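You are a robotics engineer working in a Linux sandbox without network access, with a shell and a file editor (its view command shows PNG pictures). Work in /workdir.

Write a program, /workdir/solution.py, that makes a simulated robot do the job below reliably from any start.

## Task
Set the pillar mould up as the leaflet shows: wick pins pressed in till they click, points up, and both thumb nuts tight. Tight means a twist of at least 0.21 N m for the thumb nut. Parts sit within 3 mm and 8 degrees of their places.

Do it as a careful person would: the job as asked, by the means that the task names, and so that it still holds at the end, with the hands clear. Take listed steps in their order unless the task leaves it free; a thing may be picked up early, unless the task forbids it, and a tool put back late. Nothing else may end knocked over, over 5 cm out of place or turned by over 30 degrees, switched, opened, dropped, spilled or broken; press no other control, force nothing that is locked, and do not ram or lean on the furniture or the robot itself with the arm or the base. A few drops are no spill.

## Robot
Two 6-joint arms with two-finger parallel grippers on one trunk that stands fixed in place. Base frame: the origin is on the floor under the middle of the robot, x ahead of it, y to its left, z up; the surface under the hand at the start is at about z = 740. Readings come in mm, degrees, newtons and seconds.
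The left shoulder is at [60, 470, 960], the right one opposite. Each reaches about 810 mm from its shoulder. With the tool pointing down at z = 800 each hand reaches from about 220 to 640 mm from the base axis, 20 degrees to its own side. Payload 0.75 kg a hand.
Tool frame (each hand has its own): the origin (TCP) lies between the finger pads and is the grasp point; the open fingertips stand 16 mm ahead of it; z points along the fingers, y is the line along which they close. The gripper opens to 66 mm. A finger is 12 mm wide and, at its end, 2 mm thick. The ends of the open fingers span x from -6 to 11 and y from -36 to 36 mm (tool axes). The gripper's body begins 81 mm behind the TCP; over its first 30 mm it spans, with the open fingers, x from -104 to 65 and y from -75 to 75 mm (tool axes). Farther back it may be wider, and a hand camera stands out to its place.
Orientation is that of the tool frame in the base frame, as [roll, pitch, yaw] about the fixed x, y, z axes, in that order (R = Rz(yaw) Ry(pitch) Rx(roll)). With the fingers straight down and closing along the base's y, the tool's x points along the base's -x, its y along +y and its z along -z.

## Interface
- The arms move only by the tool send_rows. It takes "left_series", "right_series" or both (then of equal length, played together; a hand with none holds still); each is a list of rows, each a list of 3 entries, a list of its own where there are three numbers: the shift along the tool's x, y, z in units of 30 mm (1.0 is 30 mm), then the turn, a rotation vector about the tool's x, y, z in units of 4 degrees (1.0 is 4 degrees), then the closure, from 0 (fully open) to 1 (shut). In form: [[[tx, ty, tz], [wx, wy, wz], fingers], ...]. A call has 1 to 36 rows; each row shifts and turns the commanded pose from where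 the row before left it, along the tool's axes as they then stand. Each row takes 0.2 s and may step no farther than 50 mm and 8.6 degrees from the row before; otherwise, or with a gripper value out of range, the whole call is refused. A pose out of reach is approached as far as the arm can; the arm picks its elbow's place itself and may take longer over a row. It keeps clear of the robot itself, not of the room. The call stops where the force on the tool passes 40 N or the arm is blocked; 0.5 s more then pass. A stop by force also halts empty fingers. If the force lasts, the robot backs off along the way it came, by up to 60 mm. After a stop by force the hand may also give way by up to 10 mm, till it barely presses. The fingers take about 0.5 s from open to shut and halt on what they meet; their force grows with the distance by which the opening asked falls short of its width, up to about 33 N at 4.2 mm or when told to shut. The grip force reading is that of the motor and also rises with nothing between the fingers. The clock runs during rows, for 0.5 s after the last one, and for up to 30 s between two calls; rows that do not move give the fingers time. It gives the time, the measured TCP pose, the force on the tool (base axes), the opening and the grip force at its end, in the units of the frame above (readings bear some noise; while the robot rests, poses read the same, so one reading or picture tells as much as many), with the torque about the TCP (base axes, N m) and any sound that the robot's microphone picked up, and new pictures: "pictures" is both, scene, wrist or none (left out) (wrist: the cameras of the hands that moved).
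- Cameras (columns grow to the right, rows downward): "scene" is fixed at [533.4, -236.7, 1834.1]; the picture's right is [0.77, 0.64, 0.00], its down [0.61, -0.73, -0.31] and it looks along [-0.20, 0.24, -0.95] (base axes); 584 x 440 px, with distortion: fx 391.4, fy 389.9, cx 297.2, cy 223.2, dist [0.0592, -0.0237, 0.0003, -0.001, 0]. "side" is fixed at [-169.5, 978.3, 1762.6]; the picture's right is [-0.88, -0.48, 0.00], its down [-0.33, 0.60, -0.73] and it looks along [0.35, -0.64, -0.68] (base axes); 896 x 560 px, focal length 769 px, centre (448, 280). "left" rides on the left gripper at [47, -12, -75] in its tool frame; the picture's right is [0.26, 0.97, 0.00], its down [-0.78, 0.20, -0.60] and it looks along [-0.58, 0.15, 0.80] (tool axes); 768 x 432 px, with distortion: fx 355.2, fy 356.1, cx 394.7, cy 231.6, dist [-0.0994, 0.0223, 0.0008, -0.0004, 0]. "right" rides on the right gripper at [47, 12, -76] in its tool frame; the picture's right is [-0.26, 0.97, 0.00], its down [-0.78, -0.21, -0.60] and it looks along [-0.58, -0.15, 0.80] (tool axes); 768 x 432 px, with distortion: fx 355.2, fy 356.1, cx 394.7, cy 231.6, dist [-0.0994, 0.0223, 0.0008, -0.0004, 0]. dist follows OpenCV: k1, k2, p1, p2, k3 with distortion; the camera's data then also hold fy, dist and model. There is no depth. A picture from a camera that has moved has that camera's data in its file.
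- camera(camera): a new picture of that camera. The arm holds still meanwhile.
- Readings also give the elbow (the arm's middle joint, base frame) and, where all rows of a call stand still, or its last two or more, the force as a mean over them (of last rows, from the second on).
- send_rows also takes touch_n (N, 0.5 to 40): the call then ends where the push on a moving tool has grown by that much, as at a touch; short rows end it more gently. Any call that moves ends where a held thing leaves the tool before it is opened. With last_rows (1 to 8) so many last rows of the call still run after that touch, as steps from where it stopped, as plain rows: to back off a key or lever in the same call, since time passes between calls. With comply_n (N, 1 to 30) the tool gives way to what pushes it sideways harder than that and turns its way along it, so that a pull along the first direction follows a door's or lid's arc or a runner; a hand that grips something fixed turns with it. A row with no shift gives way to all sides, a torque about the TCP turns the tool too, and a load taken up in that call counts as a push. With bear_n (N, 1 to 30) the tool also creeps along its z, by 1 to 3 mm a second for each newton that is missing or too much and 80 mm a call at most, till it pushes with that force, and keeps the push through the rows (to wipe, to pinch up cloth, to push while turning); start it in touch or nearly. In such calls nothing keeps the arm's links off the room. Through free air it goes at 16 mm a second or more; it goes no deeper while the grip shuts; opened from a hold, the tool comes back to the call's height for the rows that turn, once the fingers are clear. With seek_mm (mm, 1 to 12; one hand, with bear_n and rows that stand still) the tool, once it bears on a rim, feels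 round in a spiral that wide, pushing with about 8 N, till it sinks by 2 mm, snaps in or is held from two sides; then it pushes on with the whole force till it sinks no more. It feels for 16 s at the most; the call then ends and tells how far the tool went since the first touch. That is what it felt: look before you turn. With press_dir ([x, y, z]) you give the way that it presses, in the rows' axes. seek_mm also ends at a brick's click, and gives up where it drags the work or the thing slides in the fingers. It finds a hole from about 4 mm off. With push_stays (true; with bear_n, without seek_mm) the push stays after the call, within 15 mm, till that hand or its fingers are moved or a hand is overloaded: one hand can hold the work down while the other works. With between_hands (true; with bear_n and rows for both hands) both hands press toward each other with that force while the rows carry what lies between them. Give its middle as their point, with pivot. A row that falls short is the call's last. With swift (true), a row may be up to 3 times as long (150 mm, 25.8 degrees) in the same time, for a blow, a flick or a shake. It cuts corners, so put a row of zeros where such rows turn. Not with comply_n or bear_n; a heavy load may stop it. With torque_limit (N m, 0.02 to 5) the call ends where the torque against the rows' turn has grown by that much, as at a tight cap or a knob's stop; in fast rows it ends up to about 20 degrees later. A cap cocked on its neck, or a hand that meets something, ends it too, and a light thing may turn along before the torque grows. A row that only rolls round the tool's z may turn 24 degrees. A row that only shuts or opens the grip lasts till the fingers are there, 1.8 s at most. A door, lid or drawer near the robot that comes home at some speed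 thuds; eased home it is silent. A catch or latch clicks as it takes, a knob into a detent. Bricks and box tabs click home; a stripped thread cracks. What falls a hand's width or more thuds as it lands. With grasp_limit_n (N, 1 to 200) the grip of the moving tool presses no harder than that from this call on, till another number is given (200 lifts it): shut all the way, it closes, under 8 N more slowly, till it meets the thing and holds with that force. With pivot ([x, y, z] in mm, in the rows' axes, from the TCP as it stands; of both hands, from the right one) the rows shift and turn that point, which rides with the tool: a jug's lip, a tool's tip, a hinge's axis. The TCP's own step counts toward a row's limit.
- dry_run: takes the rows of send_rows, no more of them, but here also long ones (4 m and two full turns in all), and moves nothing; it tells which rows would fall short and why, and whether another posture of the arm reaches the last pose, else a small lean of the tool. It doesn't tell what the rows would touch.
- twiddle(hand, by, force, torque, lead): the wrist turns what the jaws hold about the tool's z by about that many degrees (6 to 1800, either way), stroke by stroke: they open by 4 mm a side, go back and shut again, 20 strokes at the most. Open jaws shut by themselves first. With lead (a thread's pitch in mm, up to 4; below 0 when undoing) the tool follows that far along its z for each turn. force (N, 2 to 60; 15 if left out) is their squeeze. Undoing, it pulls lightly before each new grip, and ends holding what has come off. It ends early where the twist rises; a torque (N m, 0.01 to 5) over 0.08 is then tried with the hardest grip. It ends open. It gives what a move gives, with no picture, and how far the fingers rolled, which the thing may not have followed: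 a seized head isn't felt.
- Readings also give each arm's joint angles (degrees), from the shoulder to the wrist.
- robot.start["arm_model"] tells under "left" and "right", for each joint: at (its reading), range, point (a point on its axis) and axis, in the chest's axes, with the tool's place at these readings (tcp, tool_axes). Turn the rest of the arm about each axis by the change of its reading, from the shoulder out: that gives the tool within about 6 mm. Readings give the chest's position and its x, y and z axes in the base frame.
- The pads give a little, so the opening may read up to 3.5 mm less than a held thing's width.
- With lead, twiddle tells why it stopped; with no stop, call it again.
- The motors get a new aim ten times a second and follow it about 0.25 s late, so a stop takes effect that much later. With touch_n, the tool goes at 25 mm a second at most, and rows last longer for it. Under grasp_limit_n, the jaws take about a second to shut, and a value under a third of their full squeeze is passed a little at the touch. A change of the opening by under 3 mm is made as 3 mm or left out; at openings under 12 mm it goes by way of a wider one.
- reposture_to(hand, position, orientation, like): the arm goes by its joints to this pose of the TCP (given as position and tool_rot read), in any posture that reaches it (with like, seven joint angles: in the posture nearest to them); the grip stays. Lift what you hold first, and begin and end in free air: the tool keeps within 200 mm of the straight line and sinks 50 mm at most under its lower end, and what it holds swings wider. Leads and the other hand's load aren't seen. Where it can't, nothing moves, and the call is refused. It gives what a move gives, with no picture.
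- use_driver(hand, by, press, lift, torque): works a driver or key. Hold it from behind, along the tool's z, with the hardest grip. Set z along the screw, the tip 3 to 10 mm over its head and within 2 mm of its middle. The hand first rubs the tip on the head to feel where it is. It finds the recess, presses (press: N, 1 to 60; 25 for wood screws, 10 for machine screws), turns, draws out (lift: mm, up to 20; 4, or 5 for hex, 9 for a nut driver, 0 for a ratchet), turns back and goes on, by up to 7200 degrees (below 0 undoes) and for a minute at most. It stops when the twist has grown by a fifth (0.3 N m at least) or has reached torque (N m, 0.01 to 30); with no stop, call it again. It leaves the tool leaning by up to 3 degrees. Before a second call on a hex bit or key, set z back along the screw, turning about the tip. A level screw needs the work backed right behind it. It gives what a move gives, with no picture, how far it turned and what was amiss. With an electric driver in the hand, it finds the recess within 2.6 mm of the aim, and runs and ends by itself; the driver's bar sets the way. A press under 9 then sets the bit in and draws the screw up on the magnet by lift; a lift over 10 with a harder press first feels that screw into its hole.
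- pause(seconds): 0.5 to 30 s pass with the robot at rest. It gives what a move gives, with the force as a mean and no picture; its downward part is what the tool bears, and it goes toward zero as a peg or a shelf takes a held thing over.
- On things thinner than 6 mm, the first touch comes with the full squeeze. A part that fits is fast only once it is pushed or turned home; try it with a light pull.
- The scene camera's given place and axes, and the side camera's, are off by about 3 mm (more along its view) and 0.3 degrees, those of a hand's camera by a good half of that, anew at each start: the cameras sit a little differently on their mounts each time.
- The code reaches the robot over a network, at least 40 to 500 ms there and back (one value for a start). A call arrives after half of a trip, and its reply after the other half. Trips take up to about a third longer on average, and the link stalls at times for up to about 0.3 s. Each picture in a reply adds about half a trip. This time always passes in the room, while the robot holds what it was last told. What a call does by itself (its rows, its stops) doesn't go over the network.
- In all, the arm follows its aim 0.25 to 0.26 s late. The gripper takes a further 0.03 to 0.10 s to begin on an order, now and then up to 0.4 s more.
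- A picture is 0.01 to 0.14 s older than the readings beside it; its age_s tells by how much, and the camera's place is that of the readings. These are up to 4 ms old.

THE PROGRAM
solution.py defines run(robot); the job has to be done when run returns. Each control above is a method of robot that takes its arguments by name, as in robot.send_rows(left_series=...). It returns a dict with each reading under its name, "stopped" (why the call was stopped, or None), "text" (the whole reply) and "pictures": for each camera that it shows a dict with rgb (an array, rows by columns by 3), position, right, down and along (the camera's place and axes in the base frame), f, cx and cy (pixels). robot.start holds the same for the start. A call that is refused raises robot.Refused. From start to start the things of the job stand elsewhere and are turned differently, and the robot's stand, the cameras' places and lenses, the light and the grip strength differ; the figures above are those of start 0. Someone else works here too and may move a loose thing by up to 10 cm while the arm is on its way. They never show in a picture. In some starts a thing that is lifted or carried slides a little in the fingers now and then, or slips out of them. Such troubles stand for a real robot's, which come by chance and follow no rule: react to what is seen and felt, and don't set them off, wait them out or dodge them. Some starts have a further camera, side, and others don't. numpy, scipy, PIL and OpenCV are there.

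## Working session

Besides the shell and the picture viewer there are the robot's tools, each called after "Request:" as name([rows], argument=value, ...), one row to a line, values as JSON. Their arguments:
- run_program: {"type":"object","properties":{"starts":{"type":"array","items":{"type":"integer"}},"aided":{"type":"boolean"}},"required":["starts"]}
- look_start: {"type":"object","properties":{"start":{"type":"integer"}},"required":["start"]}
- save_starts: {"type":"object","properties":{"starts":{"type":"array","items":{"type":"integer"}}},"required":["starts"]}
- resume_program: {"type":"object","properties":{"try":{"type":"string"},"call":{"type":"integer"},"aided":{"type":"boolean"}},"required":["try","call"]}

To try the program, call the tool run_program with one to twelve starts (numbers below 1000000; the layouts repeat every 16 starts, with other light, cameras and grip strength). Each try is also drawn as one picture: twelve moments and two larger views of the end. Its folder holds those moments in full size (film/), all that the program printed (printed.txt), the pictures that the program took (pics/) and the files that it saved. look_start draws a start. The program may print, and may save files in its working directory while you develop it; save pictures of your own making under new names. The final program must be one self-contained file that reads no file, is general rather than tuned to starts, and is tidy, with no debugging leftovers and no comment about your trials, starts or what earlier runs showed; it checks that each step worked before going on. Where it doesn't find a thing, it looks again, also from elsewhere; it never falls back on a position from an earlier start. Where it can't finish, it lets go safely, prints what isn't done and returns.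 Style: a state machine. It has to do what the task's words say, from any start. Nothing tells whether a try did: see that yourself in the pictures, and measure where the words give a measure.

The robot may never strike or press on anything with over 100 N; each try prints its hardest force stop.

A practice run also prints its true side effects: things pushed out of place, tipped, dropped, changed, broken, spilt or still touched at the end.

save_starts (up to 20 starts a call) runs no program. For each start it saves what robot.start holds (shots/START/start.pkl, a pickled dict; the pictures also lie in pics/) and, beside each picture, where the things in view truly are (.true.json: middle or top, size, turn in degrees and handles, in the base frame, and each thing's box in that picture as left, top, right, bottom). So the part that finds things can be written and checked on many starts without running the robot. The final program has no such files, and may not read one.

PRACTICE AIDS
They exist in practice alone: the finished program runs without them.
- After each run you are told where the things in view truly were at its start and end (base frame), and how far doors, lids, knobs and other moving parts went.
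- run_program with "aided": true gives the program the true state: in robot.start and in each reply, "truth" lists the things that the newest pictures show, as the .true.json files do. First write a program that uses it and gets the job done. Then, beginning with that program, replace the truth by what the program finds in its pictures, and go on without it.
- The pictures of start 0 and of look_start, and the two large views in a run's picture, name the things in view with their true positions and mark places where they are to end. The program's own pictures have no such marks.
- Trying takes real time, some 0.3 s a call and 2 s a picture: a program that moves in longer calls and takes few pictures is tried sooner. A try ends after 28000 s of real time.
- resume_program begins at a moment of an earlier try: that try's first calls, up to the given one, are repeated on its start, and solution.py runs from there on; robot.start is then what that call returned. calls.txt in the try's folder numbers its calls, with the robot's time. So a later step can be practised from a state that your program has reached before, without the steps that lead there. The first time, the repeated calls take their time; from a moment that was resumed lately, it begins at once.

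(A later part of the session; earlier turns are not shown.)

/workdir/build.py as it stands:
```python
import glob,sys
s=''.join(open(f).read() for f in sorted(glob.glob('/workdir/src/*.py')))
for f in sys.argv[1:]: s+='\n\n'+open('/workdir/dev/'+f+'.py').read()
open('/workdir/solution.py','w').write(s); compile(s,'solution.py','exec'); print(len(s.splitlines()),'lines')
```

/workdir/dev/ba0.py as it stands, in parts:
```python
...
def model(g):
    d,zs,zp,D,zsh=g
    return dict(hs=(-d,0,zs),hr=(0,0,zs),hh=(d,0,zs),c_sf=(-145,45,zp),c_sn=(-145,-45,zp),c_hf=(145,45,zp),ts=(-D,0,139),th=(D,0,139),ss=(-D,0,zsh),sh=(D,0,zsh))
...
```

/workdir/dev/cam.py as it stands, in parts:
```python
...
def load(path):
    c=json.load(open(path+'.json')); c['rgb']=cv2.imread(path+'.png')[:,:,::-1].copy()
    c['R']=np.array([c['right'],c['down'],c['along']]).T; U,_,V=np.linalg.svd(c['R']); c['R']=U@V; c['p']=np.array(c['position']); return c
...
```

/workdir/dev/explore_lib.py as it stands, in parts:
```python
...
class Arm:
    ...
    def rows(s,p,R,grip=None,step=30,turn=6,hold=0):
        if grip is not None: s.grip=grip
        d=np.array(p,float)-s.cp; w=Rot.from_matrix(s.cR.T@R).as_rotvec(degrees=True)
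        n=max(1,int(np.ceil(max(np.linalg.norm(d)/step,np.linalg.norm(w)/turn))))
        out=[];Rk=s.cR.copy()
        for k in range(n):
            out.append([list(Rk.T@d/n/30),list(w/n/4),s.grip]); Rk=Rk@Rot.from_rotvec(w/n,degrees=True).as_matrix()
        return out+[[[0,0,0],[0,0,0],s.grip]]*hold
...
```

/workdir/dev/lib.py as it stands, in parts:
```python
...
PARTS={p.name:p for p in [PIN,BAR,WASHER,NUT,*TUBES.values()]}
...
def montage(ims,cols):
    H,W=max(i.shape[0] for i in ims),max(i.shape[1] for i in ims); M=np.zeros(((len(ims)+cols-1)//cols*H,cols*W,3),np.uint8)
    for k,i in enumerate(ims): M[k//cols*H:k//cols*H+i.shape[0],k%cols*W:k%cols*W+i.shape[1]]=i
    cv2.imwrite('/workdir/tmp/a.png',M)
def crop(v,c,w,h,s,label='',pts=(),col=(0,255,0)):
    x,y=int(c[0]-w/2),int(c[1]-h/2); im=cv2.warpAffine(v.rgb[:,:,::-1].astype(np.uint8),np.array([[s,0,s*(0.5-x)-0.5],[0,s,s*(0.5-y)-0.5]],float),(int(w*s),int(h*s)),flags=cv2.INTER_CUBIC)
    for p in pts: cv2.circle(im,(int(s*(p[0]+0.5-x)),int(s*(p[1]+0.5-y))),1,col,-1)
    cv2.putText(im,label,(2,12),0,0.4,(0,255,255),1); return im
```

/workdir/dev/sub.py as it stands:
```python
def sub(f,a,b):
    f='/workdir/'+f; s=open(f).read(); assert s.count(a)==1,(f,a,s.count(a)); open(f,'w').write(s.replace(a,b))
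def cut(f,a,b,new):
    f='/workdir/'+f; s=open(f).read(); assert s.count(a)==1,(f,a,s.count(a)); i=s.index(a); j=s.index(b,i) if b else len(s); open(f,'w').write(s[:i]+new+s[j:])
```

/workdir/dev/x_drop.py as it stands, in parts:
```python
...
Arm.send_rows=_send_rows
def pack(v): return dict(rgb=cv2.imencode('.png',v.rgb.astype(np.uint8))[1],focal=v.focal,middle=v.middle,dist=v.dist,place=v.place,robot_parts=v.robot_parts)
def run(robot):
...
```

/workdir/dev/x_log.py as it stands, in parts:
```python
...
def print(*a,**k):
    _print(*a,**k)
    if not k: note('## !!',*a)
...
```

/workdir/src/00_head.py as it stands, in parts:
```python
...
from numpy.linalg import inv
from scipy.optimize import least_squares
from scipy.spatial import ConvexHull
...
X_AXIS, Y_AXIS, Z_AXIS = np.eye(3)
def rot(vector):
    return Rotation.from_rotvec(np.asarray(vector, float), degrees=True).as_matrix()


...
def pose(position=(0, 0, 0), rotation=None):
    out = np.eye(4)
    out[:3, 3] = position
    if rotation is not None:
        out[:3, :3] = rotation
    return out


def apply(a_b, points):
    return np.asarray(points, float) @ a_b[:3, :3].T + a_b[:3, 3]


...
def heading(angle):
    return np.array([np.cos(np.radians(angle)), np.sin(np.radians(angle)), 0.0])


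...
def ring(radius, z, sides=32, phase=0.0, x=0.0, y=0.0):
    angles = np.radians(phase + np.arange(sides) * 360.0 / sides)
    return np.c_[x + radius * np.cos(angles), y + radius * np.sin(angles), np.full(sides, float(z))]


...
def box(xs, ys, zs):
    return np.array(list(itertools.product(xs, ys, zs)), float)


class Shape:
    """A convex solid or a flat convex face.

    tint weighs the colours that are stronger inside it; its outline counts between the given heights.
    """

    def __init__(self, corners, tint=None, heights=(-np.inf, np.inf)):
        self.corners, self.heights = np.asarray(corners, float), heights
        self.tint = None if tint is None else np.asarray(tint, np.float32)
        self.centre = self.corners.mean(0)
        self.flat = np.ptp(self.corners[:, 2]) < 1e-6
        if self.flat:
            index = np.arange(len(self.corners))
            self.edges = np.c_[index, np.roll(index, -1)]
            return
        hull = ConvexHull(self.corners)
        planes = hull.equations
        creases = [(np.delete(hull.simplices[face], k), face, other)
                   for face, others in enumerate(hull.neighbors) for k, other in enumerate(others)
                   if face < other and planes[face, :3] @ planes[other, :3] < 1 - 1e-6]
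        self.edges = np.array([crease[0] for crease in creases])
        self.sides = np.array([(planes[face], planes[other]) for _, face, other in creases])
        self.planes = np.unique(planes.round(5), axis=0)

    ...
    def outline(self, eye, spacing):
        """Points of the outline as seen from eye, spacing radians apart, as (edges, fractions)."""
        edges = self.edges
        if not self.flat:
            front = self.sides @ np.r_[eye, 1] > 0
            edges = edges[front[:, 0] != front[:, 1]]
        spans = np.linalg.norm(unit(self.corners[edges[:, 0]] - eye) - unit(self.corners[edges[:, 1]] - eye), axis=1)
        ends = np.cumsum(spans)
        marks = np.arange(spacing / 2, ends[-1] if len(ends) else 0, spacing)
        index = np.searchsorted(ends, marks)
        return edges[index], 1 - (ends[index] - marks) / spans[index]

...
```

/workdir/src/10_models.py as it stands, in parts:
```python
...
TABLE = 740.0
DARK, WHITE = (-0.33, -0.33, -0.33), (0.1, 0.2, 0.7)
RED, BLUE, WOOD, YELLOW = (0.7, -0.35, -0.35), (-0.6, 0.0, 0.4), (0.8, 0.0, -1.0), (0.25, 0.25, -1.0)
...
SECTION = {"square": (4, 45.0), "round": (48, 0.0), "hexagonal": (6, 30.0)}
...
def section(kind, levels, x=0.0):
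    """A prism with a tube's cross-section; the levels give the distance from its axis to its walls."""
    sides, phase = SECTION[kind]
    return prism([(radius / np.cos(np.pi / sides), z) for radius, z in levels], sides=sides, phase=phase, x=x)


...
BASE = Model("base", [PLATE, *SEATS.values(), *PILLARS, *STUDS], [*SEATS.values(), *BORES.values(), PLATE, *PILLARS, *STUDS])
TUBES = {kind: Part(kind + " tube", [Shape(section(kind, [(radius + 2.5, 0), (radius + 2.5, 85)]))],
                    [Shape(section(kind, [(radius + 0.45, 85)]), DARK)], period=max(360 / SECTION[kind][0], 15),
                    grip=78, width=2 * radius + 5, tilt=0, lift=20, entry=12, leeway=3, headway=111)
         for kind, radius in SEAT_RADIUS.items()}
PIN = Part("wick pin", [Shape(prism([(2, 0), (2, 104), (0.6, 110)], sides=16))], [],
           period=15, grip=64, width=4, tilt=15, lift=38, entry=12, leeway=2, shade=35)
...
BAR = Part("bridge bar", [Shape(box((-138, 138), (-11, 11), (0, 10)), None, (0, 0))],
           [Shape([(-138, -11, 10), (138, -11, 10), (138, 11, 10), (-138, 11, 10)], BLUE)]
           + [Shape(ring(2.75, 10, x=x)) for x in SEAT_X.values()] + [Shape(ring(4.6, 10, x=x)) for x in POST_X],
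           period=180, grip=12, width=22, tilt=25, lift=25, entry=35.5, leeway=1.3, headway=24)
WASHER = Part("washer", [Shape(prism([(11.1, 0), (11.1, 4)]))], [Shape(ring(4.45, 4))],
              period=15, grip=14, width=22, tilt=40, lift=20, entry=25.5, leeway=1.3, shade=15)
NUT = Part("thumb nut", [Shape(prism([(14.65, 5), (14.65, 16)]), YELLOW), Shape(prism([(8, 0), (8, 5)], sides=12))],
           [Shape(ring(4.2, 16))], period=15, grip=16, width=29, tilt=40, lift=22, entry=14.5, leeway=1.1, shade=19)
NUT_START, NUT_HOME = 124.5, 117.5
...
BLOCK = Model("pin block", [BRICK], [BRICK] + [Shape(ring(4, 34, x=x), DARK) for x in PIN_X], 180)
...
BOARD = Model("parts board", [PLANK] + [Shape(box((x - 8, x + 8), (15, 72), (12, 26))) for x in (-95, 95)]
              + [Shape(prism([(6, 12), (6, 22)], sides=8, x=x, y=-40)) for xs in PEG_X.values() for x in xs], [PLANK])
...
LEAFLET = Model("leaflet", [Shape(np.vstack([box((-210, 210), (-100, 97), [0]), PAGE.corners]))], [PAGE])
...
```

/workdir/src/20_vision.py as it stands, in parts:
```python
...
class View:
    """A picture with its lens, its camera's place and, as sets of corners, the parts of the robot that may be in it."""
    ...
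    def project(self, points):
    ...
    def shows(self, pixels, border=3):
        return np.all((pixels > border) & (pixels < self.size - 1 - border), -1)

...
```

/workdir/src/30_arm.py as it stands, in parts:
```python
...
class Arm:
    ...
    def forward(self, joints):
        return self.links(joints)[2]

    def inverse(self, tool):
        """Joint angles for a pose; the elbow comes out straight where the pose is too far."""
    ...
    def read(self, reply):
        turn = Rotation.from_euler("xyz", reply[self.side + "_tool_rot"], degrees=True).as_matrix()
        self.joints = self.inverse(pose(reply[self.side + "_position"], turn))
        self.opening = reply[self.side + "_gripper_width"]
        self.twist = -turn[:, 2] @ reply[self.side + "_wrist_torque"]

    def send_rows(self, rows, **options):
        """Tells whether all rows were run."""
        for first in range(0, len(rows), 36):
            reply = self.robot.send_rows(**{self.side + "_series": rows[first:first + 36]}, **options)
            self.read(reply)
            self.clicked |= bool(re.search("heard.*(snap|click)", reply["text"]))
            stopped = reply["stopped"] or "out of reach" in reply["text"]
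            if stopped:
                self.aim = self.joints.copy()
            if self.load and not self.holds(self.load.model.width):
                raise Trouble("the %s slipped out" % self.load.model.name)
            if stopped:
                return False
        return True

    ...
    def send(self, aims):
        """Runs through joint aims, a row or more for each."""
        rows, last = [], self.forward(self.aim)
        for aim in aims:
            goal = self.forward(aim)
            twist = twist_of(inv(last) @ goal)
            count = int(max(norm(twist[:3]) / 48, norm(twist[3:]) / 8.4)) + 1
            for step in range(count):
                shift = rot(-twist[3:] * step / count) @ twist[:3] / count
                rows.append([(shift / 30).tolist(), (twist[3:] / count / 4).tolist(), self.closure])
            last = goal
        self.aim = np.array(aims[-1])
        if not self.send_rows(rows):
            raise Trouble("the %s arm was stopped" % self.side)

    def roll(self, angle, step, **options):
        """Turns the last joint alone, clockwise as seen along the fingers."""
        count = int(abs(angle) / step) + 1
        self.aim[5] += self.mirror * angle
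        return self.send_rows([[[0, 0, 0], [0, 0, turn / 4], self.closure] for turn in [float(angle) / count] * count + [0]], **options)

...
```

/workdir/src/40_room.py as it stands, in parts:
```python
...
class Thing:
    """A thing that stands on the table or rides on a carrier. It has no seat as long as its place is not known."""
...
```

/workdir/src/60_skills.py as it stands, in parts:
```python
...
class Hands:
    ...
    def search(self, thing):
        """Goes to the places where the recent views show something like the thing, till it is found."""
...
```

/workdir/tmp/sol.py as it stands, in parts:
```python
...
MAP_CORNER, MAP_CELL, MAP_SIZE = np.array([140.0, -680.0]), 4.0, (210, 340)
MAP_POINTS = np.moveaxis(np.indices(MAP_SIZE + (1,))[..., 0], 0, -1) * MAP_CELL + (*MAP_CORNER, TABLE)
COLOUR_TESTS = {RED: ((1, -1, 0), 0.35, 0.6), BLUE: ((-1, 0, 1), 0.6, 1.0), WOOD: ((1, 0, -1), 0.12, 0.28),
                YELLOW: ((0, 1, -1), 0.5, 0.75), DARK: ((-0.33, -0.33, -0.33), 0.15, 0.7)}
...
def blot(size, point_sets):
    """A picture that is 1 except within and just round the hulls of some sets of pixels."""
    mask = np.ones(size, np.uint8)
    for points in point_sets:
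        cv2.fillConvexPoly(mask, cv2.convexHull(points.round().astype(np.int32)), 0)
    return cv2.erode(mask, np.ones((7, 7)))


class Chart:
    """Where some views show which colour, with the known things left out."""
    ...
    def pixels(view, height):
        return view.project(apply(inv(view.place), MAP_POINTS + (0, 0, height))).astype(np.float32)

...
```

```bash
cd /workdir/dev && cat >> lib.py <<'EOF'
MODELS={m.name:m for m in [*PARTS.values(),BASE,BOARD,BLOCK,LEAFLET]}
def unpack(d):
    v=View.__new__(View); v.rgb=cv2.imdecode(d['rgb'],1).astype(np.float32); v.size=np.array(v.rgb.shape[1::-1]); v.focal,v.middle,v.dist,v.blurred=d['focal'],d['middle'],d['dist'],{}; v.place=d['place']; v.robot_parts=d['robot_parts']; return v
def load_drop(f):
    d=pickle.load(open(f,'rb')); d['views']=[unpack(v) for v in d['views']]; d['id']=f.split('/')[-2].replace('_start',':')[1:]+'/'+f[-6:-4]; return d
EOF
cat > dv.py <<'EOF'
from lib import *
ims=[]
for f in sorted(glob.glob('/workdir/runs/032*/drop_*.pkl')):
    d=load_drop(f); t=d['truth']
    if not re.search(sys.argv[1],d['name']) or not t or (d['name']=='wick pin' and t['tilt']<10) or ('tube' in d['name'] and t['tilt']<10): continue
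    k=0
    for v in d['views'][:-1]:
        c=v.project(apply(inv(v.place),t['centre']))
        if v.shows(c,20) and k<2 and blot(v.rgb.shape[:2],[v.project(apply(inv(v.place),p)) for p in v.robot_parts])[int(c[1]),int(c[0])]: k+=1; ims.append(crop(v,c,150,150,1.25,d['id']))
montage(ims[:48],8); print(len(ims))
EOF
python3 dv.py 'pin|tube'
```

```text
42
```

View /workdir/tmp/a.png

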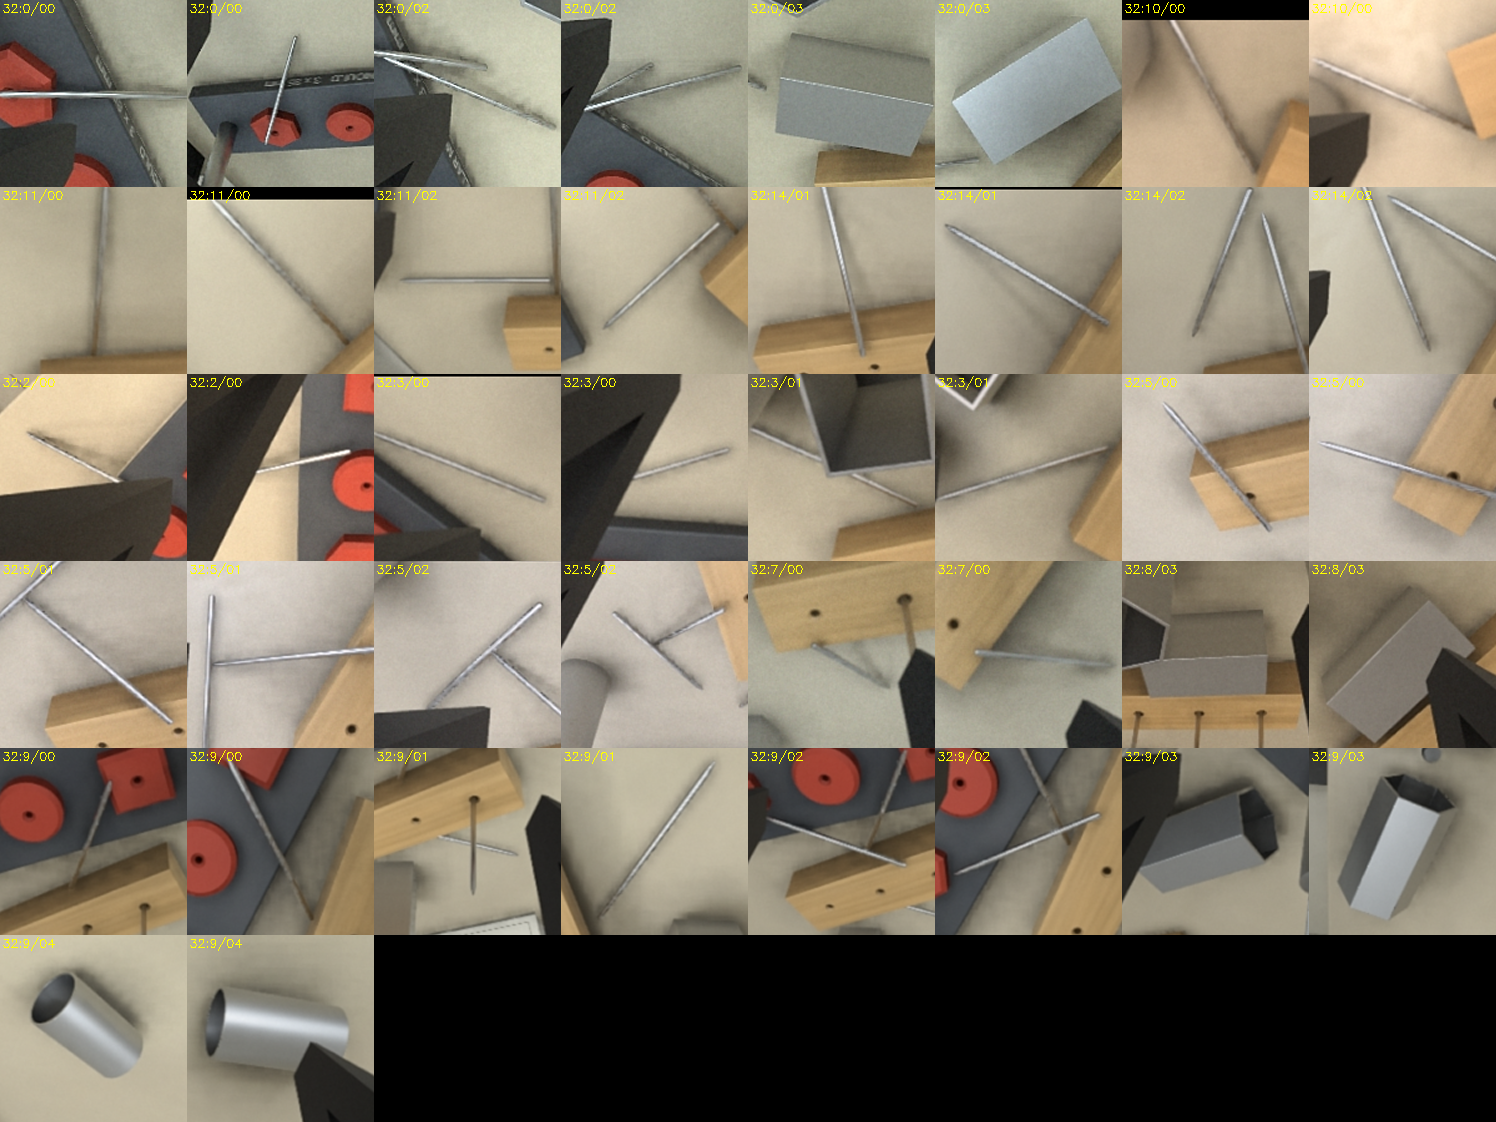

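```bash
cd /workdir/dev && cat > dv2.py <<'EOF'
from lib import *
# shade statistics at the true place of each dropped part, and of the known floors
from collections import defaultdict
S=defaultdict(list)
for f in sorted(glob.glob('/workdir/runs/032*/drop_*.pkl')):
    d=load_drop(f); t=d['truth']
    if not t or 'pin' in d['name']: continue
    known=[Thing(MODELS[n],p) for n,p in d['things']]
    solids=[apply(th.place,s.corners) for th in known for s in th.model.solids]
    for v in d['views'][:-1]:
        cam=inv(v.place); rob=blot(v.rgb.shape[:2],[v.project(apply(cam,p)) for p in v.robot_parts]); m=rob*blot(v.rgb.shape[:2],[v.project(apply(cam,p)) for p in solids])
        P=MAP_POINTS[np.all((MAP_POINTS[...,:2]>d['bounds'][0])&(MAP_POINTS[...,:2]<d['bounds'][1]),-1)]; px=v.project(apply(cam,P)); px=px[v.shows(px)].round().astype(int); px=px[m[px[:,1],px[:,0]]>0]
        if len(px)<300: continue
        tab=np.median(v.rgb[px[:,1],px[:,0]],0); sh=np.log((cv2.GaussianBlur(v.rgb,(0,0),0.8)+5)/(tab+5))
        S['table']+=list(sh[px[::20,1],px[::20,0]])
        def add(k,P):
            px=v.project(apply(cam,P)); px=px[v.shows(px)].round().astype(int); px=px[rob[px[:,1],px[:,0]]>0]; S[k]+=list(sh[px[:,1],px[:,0]])
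        c=np.array(t['centre'])
        if 'bar' in d['name']: add('bar',c+[0,0,4]+np.array([-100,-40,30,95])[:,None]*heading(t['yaw']))
        elif 'tube' in d['name']: add('tube lying' if t['tilt']>10 else 'tube up',c+ring(14,0,12))
        else: add(d['name'],c+ring(8 if 'was' in d['name'] else 10,2,8))
        b=[th for th in known if th.model is BOARD][0]
        if d['side']=='right' and 'bar' not in d['name']: add('board',apply(b.place,box((-100,-55,0,55,100),[-68],[12])))
for k,v in S.items():
    v=np.array(v); q=lambda w:np.percentile(v@w,(2,10,30,50,70,90,98)).round(2)
    print('%-10s'%k,len(v),'B-R',q((-1,0,1)),'G-B',q((0,1,-1)),'B',q((0,0,1)))
EOF
python3 dv2.py; python3 dv.py 'washer|nut'
```

```text
table      61189 B-R [-0.03 -0.02 -0.01  0.    0.01  0.02  0.07] G-B [-0.05 -0.02 -0.    0.    0.    0.01  0.02] B [-0.38 -0.14 -0.03 -0.    0.03  0.08  0.14]
tube lying 237 B-R [0.01 0.08 0.14 0.18 0.2  0.23 0.23] G-B [-0.16 -0.15 -0.14 -0.12 -0.1  -0.05 -0.  ] B [-1.14 -0.4  -0.18 -0.07  0.11  0.36  0.47]
tube up    473 B-R [-0.23 -0.03  0.    0.02  0.04  0.11  0.17] G-B [-0.11 -0.07 -0.03 -0.01 -0.    0.02  0.14] B [-1.68 -1.11 -0.52 -0.36 -0.3  -0.23 -0.09]
bar        89 B-R [1.01 1.24 1.31 1.34 1.36 1.39 1.42] G-B [-0.62 -0.6  -0.58 -0.58 -0.57 -0.55 -0.49] B [-0.46 -0.41 -0.35 -0.3  -0.22  0.03  0.23]
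washer     357 B-R [-0.36 -0.22  0.04  0.11  0.12  0.14  0.15] G-B [-0.11 -0.09 -0.08 -0.07 -0.04  0.13  0.22] B [-0.88 -0.55 -0.1   0.21  0.27  0.34  0.39]
board      276 B-R [-0.41 -0.39 -0.37 -0.35 -0.32 -0.24 -0.2 ] G-B [0.1  0.13 0.19 0.22 0.24 0.25 0.27] B [-0.54 -0.45 -0.37 -0.33 -0.28 -0.19 -0.1 ]
thumb nut  224 B-R [-2.08 -1.81 -1.25 -1.15 -1.05 -0.82 -0.42] G-B [0.35 0.65 0.85 0.93 1.01 1.42 1.67] B [-3.28 -2.25 -1.65 -1.45 -1.25 -0.8  -0.55]
30
```

View /workdir/tmp/a.png

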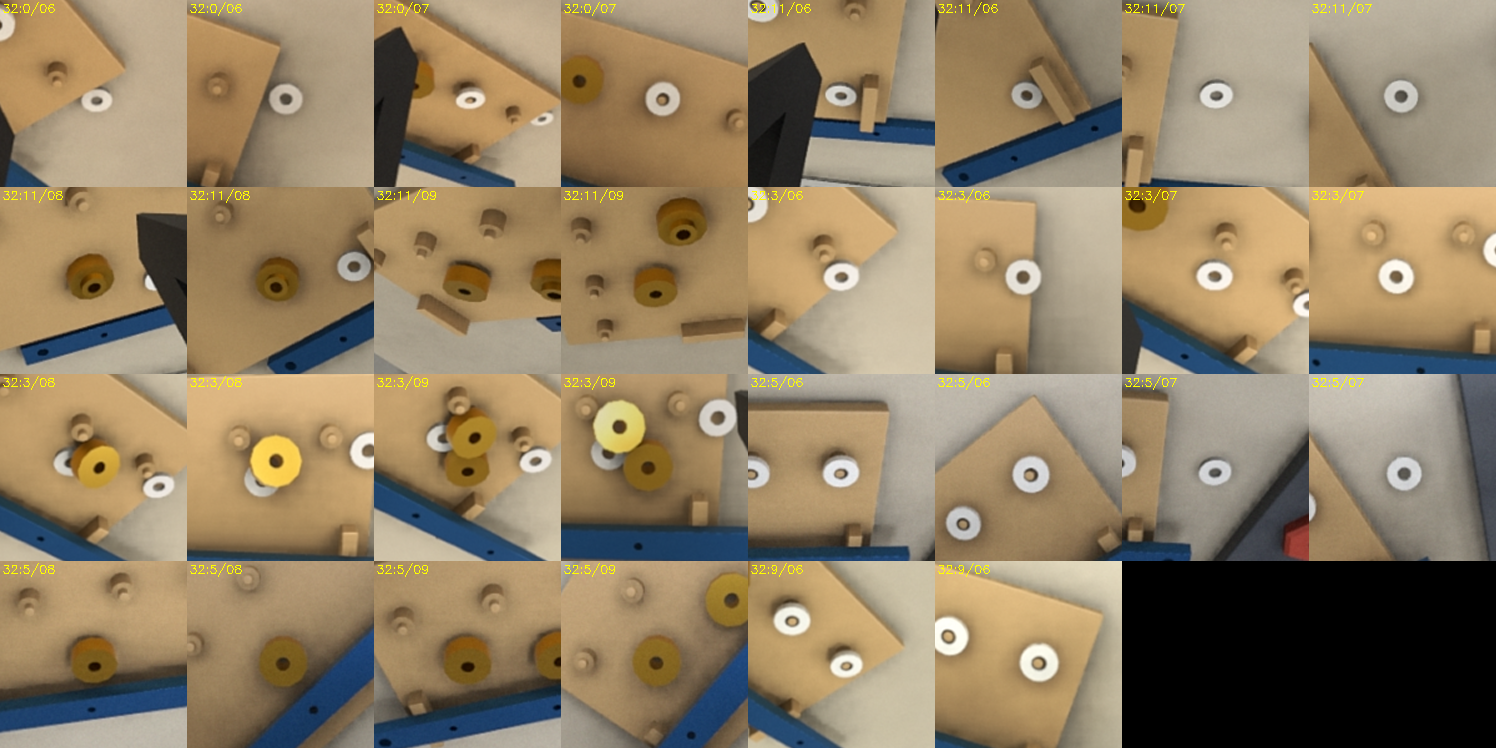

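```bash
cd /workdir/dev && cp -r ../src ../tmp/src_031 && cat > /tmp/e.py <<'EOF'
from sub import *
sub('src/00_head.py','''    """A convex solid or a flat convex face.
''','''    """A convex solid, or a flat convex face that is seen from the side where its corners run anticlockwise.
''')
sub('src/00_head.py','''        edges = self.edges
        if not self.flat:
            front = self.sides @ np.r_[eye, 1] > 0
            edges = edges[front[:, 0] != front[:, 1]]
''','''        if self.flat:
            edges = self.edges if np.linalg.det(eye - self.corners[:3]) > 0 else self.edges[:0]
        else:
            front = self.sides @ np.r_[eye, 1] > 0
            edges = self.edges[front[:, 0] != front[:, 1]]
''')
sub('src/00_head.py','''from scipy.optimize''','''from scipy import ndimage
from scipy.optimize''')
sub('src/10_models.py','''[Shape(section(kind, [(radius + 0.45, 85)]), DARK)], period=max(360 / SECTION[kind][0], 15),
                    grip=78,''','''[Shape(section(kind, [(radius + 0.45, z)])[::order], DARK) for z, order in ((85, 1), (0, -1))],
                    period=max(360 / SECTION[kind][0], 15), grip=78,''')
sub('src/10_models.py','''[Shape(ring(4.2, 16))], period=15,''','''[Shape(ring(4.2, 16)), Shape(ring(4.2, 0)[::-1])],
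           period=15,''')
sub('src/30_arm.py','''            reply = self.robot.send_rows(**{self.side + "_series": rows[first:first + 36]}, **options)
            self.read(reply)
            self.clicked |= bool(re.search("heard.*(snap|click)", reply["text"]))
            stopped = reply["stopped"] or "out of reach" in reply["text"]
            if stopped:
                self.aim = self.joints.copy()
''','''            series, goal = rows[first:first + 36], self.forward(self.aim)
            reply = self.robot.send_rows(**{self.side + "_series": series}, **options)
            self.read(reply)
            self.clicked |= bool(re.search("heard.*(snap|click)", reply["text"]))
            stopped = reply["stopped"] or "out of reach" in reply["text"]
            for shift, turn, _ in series:
                goal = goal @ pose(np.multiply(shift, 30), rot(np.multiply(turn, 4)))
            self.aim = self.joints.copy() if stopped else self.inverse(goal)
''')
sub('src/30_arm.py','''        self.aim = np.array(aims[-1])
        if not self.send_rows''','''        if not self.send_rows''')
sub('src/30_arm.py','''        self.aim[5] += self.mirror * angle
''','')
EOF
python3 -c "exec(open('/tmp/e.py').read())"
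cat > fnd.py <<'EOF'
from lib import *
STEEL=(-1,0,1); THIN='thin'
TESTS=dict(COLOUR_TESTS); TESTS[STEEL]=((-1,0,1),0.04,0.12); TESTS[WHITE]=((-0.2,0,1.2),0.08,0.2)
SIGNS={BAR:[BLUE],NUT:[YELLOW],WASHER:[WHITE],PIN:[THIN],**{t:[STEEL,DARK] for t in TUBES.values()}}
def evidence(views,known,part):
    out=[]; grounds=[BOARD,BLOCK]+([BASE] if part not in TUBES.values() else [])
    solids=[apply(t.place,s.corners) for t in known for s in t.model.solids]
    free=blot(MAP_SIZE,[((c[:,:2]-MAP_CORNER)/MAP_CELL)[:,::-1] for c in solids])
    hide=[apply(t.place,s.corners) for t in known for s in t.model.solids if t.model not in grounds or s.centre[2]>40]
    for v in views:
        cam=inv(v.place); mask=blot(v.rgb.shape[:2],[v.project(apply(cam,c)) for c in hide+v.robot_parts]+[p[None] for t in known if t.model in grounds and part is PIN for p in v.project(apply(cam@t.place,t.model.cloud))])
        px=Chart.pixels(v,0)[45:140,30:310]; px=px[v.shows(px)&(free[45:140,30:310]>0)].round().astype(int); px=px[mask[px[:,1],px[:,0]]>0]
        if len(px)<200: continue
        table=np.median(v.rgb[px[:,1],px[:,0]],0); sm=cv2.GaussianBlur(v.rgb,(0,0),0.8); shade=np.log((sm+5)/(table+5))
        e=0
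        for c in SIGNS[part]:
            if c is THIN: x=cv2.GaussianBlur(np.abs(np.log((sm+25)/(cv2.medianBlur(v.rgb.astype(np.uint8),17)+25.))).mean(2),(0,0),1.5); x=(x-0.02)/0.08
            else: w,lo,hi=TESTS[c]; x=(shade@w-lo)/(hi-lo)
            e=np.maximum(e,np.clip(x,0,1))
        out.append((v,((e-0.5)*mask).astype(np.float32)))
    return out
def clouds(ev,middle):
    plane=np.moveaxis(np.mgrid[-240:240:2.5,-240:240:2.5,0:1][...,0],0,-1)+(*middle[:2],TABLE); hs=np.arange(1,125,2.5)
    votes=np.stack([sum(cv2.remap(e,v.project(apply(inv(v.place),plane+(0,0,h)).astype(np.float32)).astype(np.float32),None,cv2.INTER_LINEAR) for v,e in ev) for h in hs],-1)
    yes=votes>0.75; labels,n=ndimage.label(ndimage.maximum_filter(yes,5))
    w=ndimage.sum((votes-0.7)*yes,labels,range(1,n+1)); out=[]
    for k in np.argsort(-np.array(w))[:3]:
        i=np.argwhere((labels==k+1)&yes); out.append((plane[i[:,0],i[:,1]]+hs[i[:,2],None]*Z_AXIS,votes[tuple(i.T)]-0.7))
    return out
if __name__=='__main__':
  ims=[]
  for f in sorted(glob.glob('/workdir/runs/032*/drop_*.pkl')):
    d=load_drop(f); t=d['truth']
    if not t or not re.search(sys.argv[1],d['name']+d['id']): continue
    known=[Thing(MODELS[n],p) for n,p in d['things']]; part=MODELS[d['name']]; t0=time.time()
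    ev=evidence(d['views'][:-1],known,part); cs=clouds(ev,(d['a'][:3,3]+2*d['b'][:3,3])/3)
    print(d['id'],d['name'][:7],t['tilt'],len(ev),*['%d%s'%(w.sum(),(np.average(c,0,w)-t['centre']).round().astype(int)) for c,w in cs],flush=True)
    if len(sys.argv)>2:
        for v,e in ev: ims+=[cv2.resize(v.rgb[:,:,::-1].astype(np.uint8),None,fx=.5,fy=.5),cv2.resize(cv2.cvtColor(((e+.5)*255).astype(np.uint8),cv2.COLOR_GRAY2BGR),None,fx=.5,fy=.5)]
  if ims: montage(ims,4)
EOF
time python3 fnd.py . | sed -E 's/ +/ /g; s/\[ /[/g'
```

```text
32:0/00 wick pi 69 5 319[-3 -7 0] 51[48 -46 10] 43[128 -58 5]
32:0/01 wick pi 4 5 215[-1 7 -8] 83[-102 -167 -54] 64[157 -38 -58]
32:0/02 wick pi 80 5 398[-4 -3 -3] 160[129 138 71] 53[-64 -37 37]
32:0/03 square 90 5 25727[7 4 13] 1903[-207 92 29] 911[-186 -55 59]
32:0/04 hexagon 0 5 165523[-147 -44 11] 7793[1 5 32] 2396[146 41 -3]
32:0/05 bridge 0 5 14973[7 14 0]
32:0/06 washer 180 5 218[-174 219 60] 148[1 5 5] 24[-210 141 14]
32:0/07 washer 0 5 168[1 4 4] 20[-172 117 -16]
32:10/00 wick pi 90 5 43[48 49 31] 23[-139 -111 14] 22[5 -1 0]
32:10/01 wick pi 3 5 130[-2 -2 -5] 25[-32 -44 -29] 16[34 -235 -56]
32:11/00 wick pi 90 5 83[18 -1 0] 72[-71 -152 19] 37[77 -21 29]
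32:11/01 wick pi 3 5 171[2 3 2] 53[-64 -28 -62] 29[-7 -47 -30]
32:11/02 wick pi 90 5 135[9 57 2] 32[-51 77 -1] 32[53 47 29]
32:11/03 round t 0 5 18762[-210 92 -5] 5582[4 -1 32] 799[160 32 -32]
32:11/04 hexagon 0 5 7205[20 -17 16] 1408[-257 54 3] 172[-244 -92 25]
32:11/05 bridge 0 5 11998[-8 13 8]
32:11/06 washer 0 5 673[-187 242 69] 63[1 -6 1] 3[-238 184 -11]
32:11/07 washer 0 5 801[-117 187 77] 234[-1 -2 3] 4[-82 172 116]
32:11/08 thumb n 180 5 1889[-1 -3 -4]
32:11/09 thumb n 0 5 457[-2 -1 -1]
32:14/00 wick pi 0 5 150[-3 0 -1] 2[132 -82 28] 1[-7 47 -30]
32:14/01 wick pi 110 5 214[13 4 -2] 12[-139 -228 12] 1[66 -40 17]
32:14/02 wick pi 90 5 313[26 36 13] 28[86 98 27] 9[-117 -195 25]
32:2/00 wick pi 106 5 416[4 8 4] 91[40 76 9] 30[34 154 -1]
32:2/01 wick pi 3 5 293[-4 3 3] 48[-90 -134 -46] 35[7 -47 -28]
32:2/03 round t 0 5 18907[-272 45 -46] 2146[0 4 25] 230[-192 -63 26]
32:3/00 wick pi 90 5 143[129 21 9] 35[102 184 31] 21[139 -24 29]
32:3/01 wick pi 90 5 38[51 72 31] 33[17 23 2] 26[125 -127 5]
32:3/03 square 0 5 27446[-189 92 -5] 6525[3 -1 19] 404[96 130 -32]
32:3/04 round t 0 5 70588[-137 -41 5] 505[134 25 -26] 188[99 -36 70]
32:3/05 bridge 5 5 18596[-3 2 0]
32:3/06 washer 0 5 1886[-189 133 15] 210[-106 177 81] 201[-5 -3 2]
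32:3/07 washer 180 5 1516[-187 159 14] 192[-6 -3 2] 36[-104 180 101]
32:3/08 thumb n 26 5 377[-7 1 -3] 0[-17 -8 34]
32:3/09 thumb n 0 5 853[0 -3 3] 4[-43 -14 -3]
32:5/00 wick pi 90 5 200[15 -196 -25] 139[21 9 -3] 97[-73 -197 -24]
32:5/01 wick pi 112 5 423[-3 -9 -6] 319[38 -217 -10] 60[-50 -218 -9]
32:5/02 wick pi 90 5 382[28 44 14] 54[97 7 31] 43[90 41 31]
32:5/03 square 0 5 3605[187 30 32] 3077[3 0 40] 67[-129 -27 -8]
32:5/04 round t 0 5 35395[-112 32 13] 353[126 79 -31] 173[-80 -113 76]
32:5/05 bridge 0 5 15879[1 7 -2] 48[-62 -16 73] 19[-70 18 67]
32:5/06 washer 0 5 2515[-170 139 3] 530[-99 192 51] 219[3 0 1]
32:5/07 washer 0 5 5529[-186 116 28] 3684[-112 163 54] 215[2 -1 3]
32:5/08 thumb n 0 5 2009[3 0 1]
32:5/09 thumb n 0 5 1894[3 -1 1] 0[34 15 -19]
32:7/00 wick pi 111 5 49[-37 4 14] 29[-40 -254 20] 25[-99 -263 7]
32:7/01 wick pi 4 5 104[13 1 -10] 34[-72 -236 -27] 28[-5 -48 -29]
32:7/02 wick pi 4 5 115[-6 -43 -11] 98[12 2 -3] 36[89 -95 -59]
32:8/00 wick pi 4 5 137[-4 -9 7] 22[-23 -148 -45] 9[-100 -145 -39]
32:8/01 wick pi 2 5 115[-9 -58 6] 97[-2 -8 2] 55[-28 -185 -34]
32:8/02 wick pi 4 5 133[-12 -108 -2] 104[-7 -57 3] 75[-1 -7 -25]
32:8/03 square 90 5 21132[6 -11 8] 17920[-255 26 20] 70[-21 -243 68]
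32:9/00 wick pi 79 5 1186[-24 9 3] 44[-22 90 68] 34[70 -82 12]
32:9/01 wick pi 90 5 914[-169 22 24] 79[9 15 1] 61[-190 -90 25]
32:9/02 wick pi 99 5 1671[-26 33 -1] 74[-61 10 -2] 65[139 48 -25]
32:9/03 hexagon 90 5 134334[-98 55 29] 1603[91 223 -5] 514[10 219 74]
32:9/04 round t 90 5 20609[-4 -7 3] 3023[-292 -6 34] 2017[-254 -150 46]
32:9/05 bridge 0 5 14999[10 16 1]
32:9/06 washer 0 5 208[-77 212 20] 178[2 6 5] 26[-93 220 82]
real	0m44.088s
user	0m43.074s
sys	0m0.564s
```

```bash
cd /workdir/dev && python3 fnd.py '32:3/00|32:10/00' v | sed -E 's/ +/ /g; s/\[ /[/g'
```

```text
32:10/00 wick pi 90 5 43[48 49 31] 23[-139 -111 14] 22[5 -1 0]
32:3/00 wick pi 90 5 143[129 21 9] 35[102 184 31] 21[139 -24 29]
```

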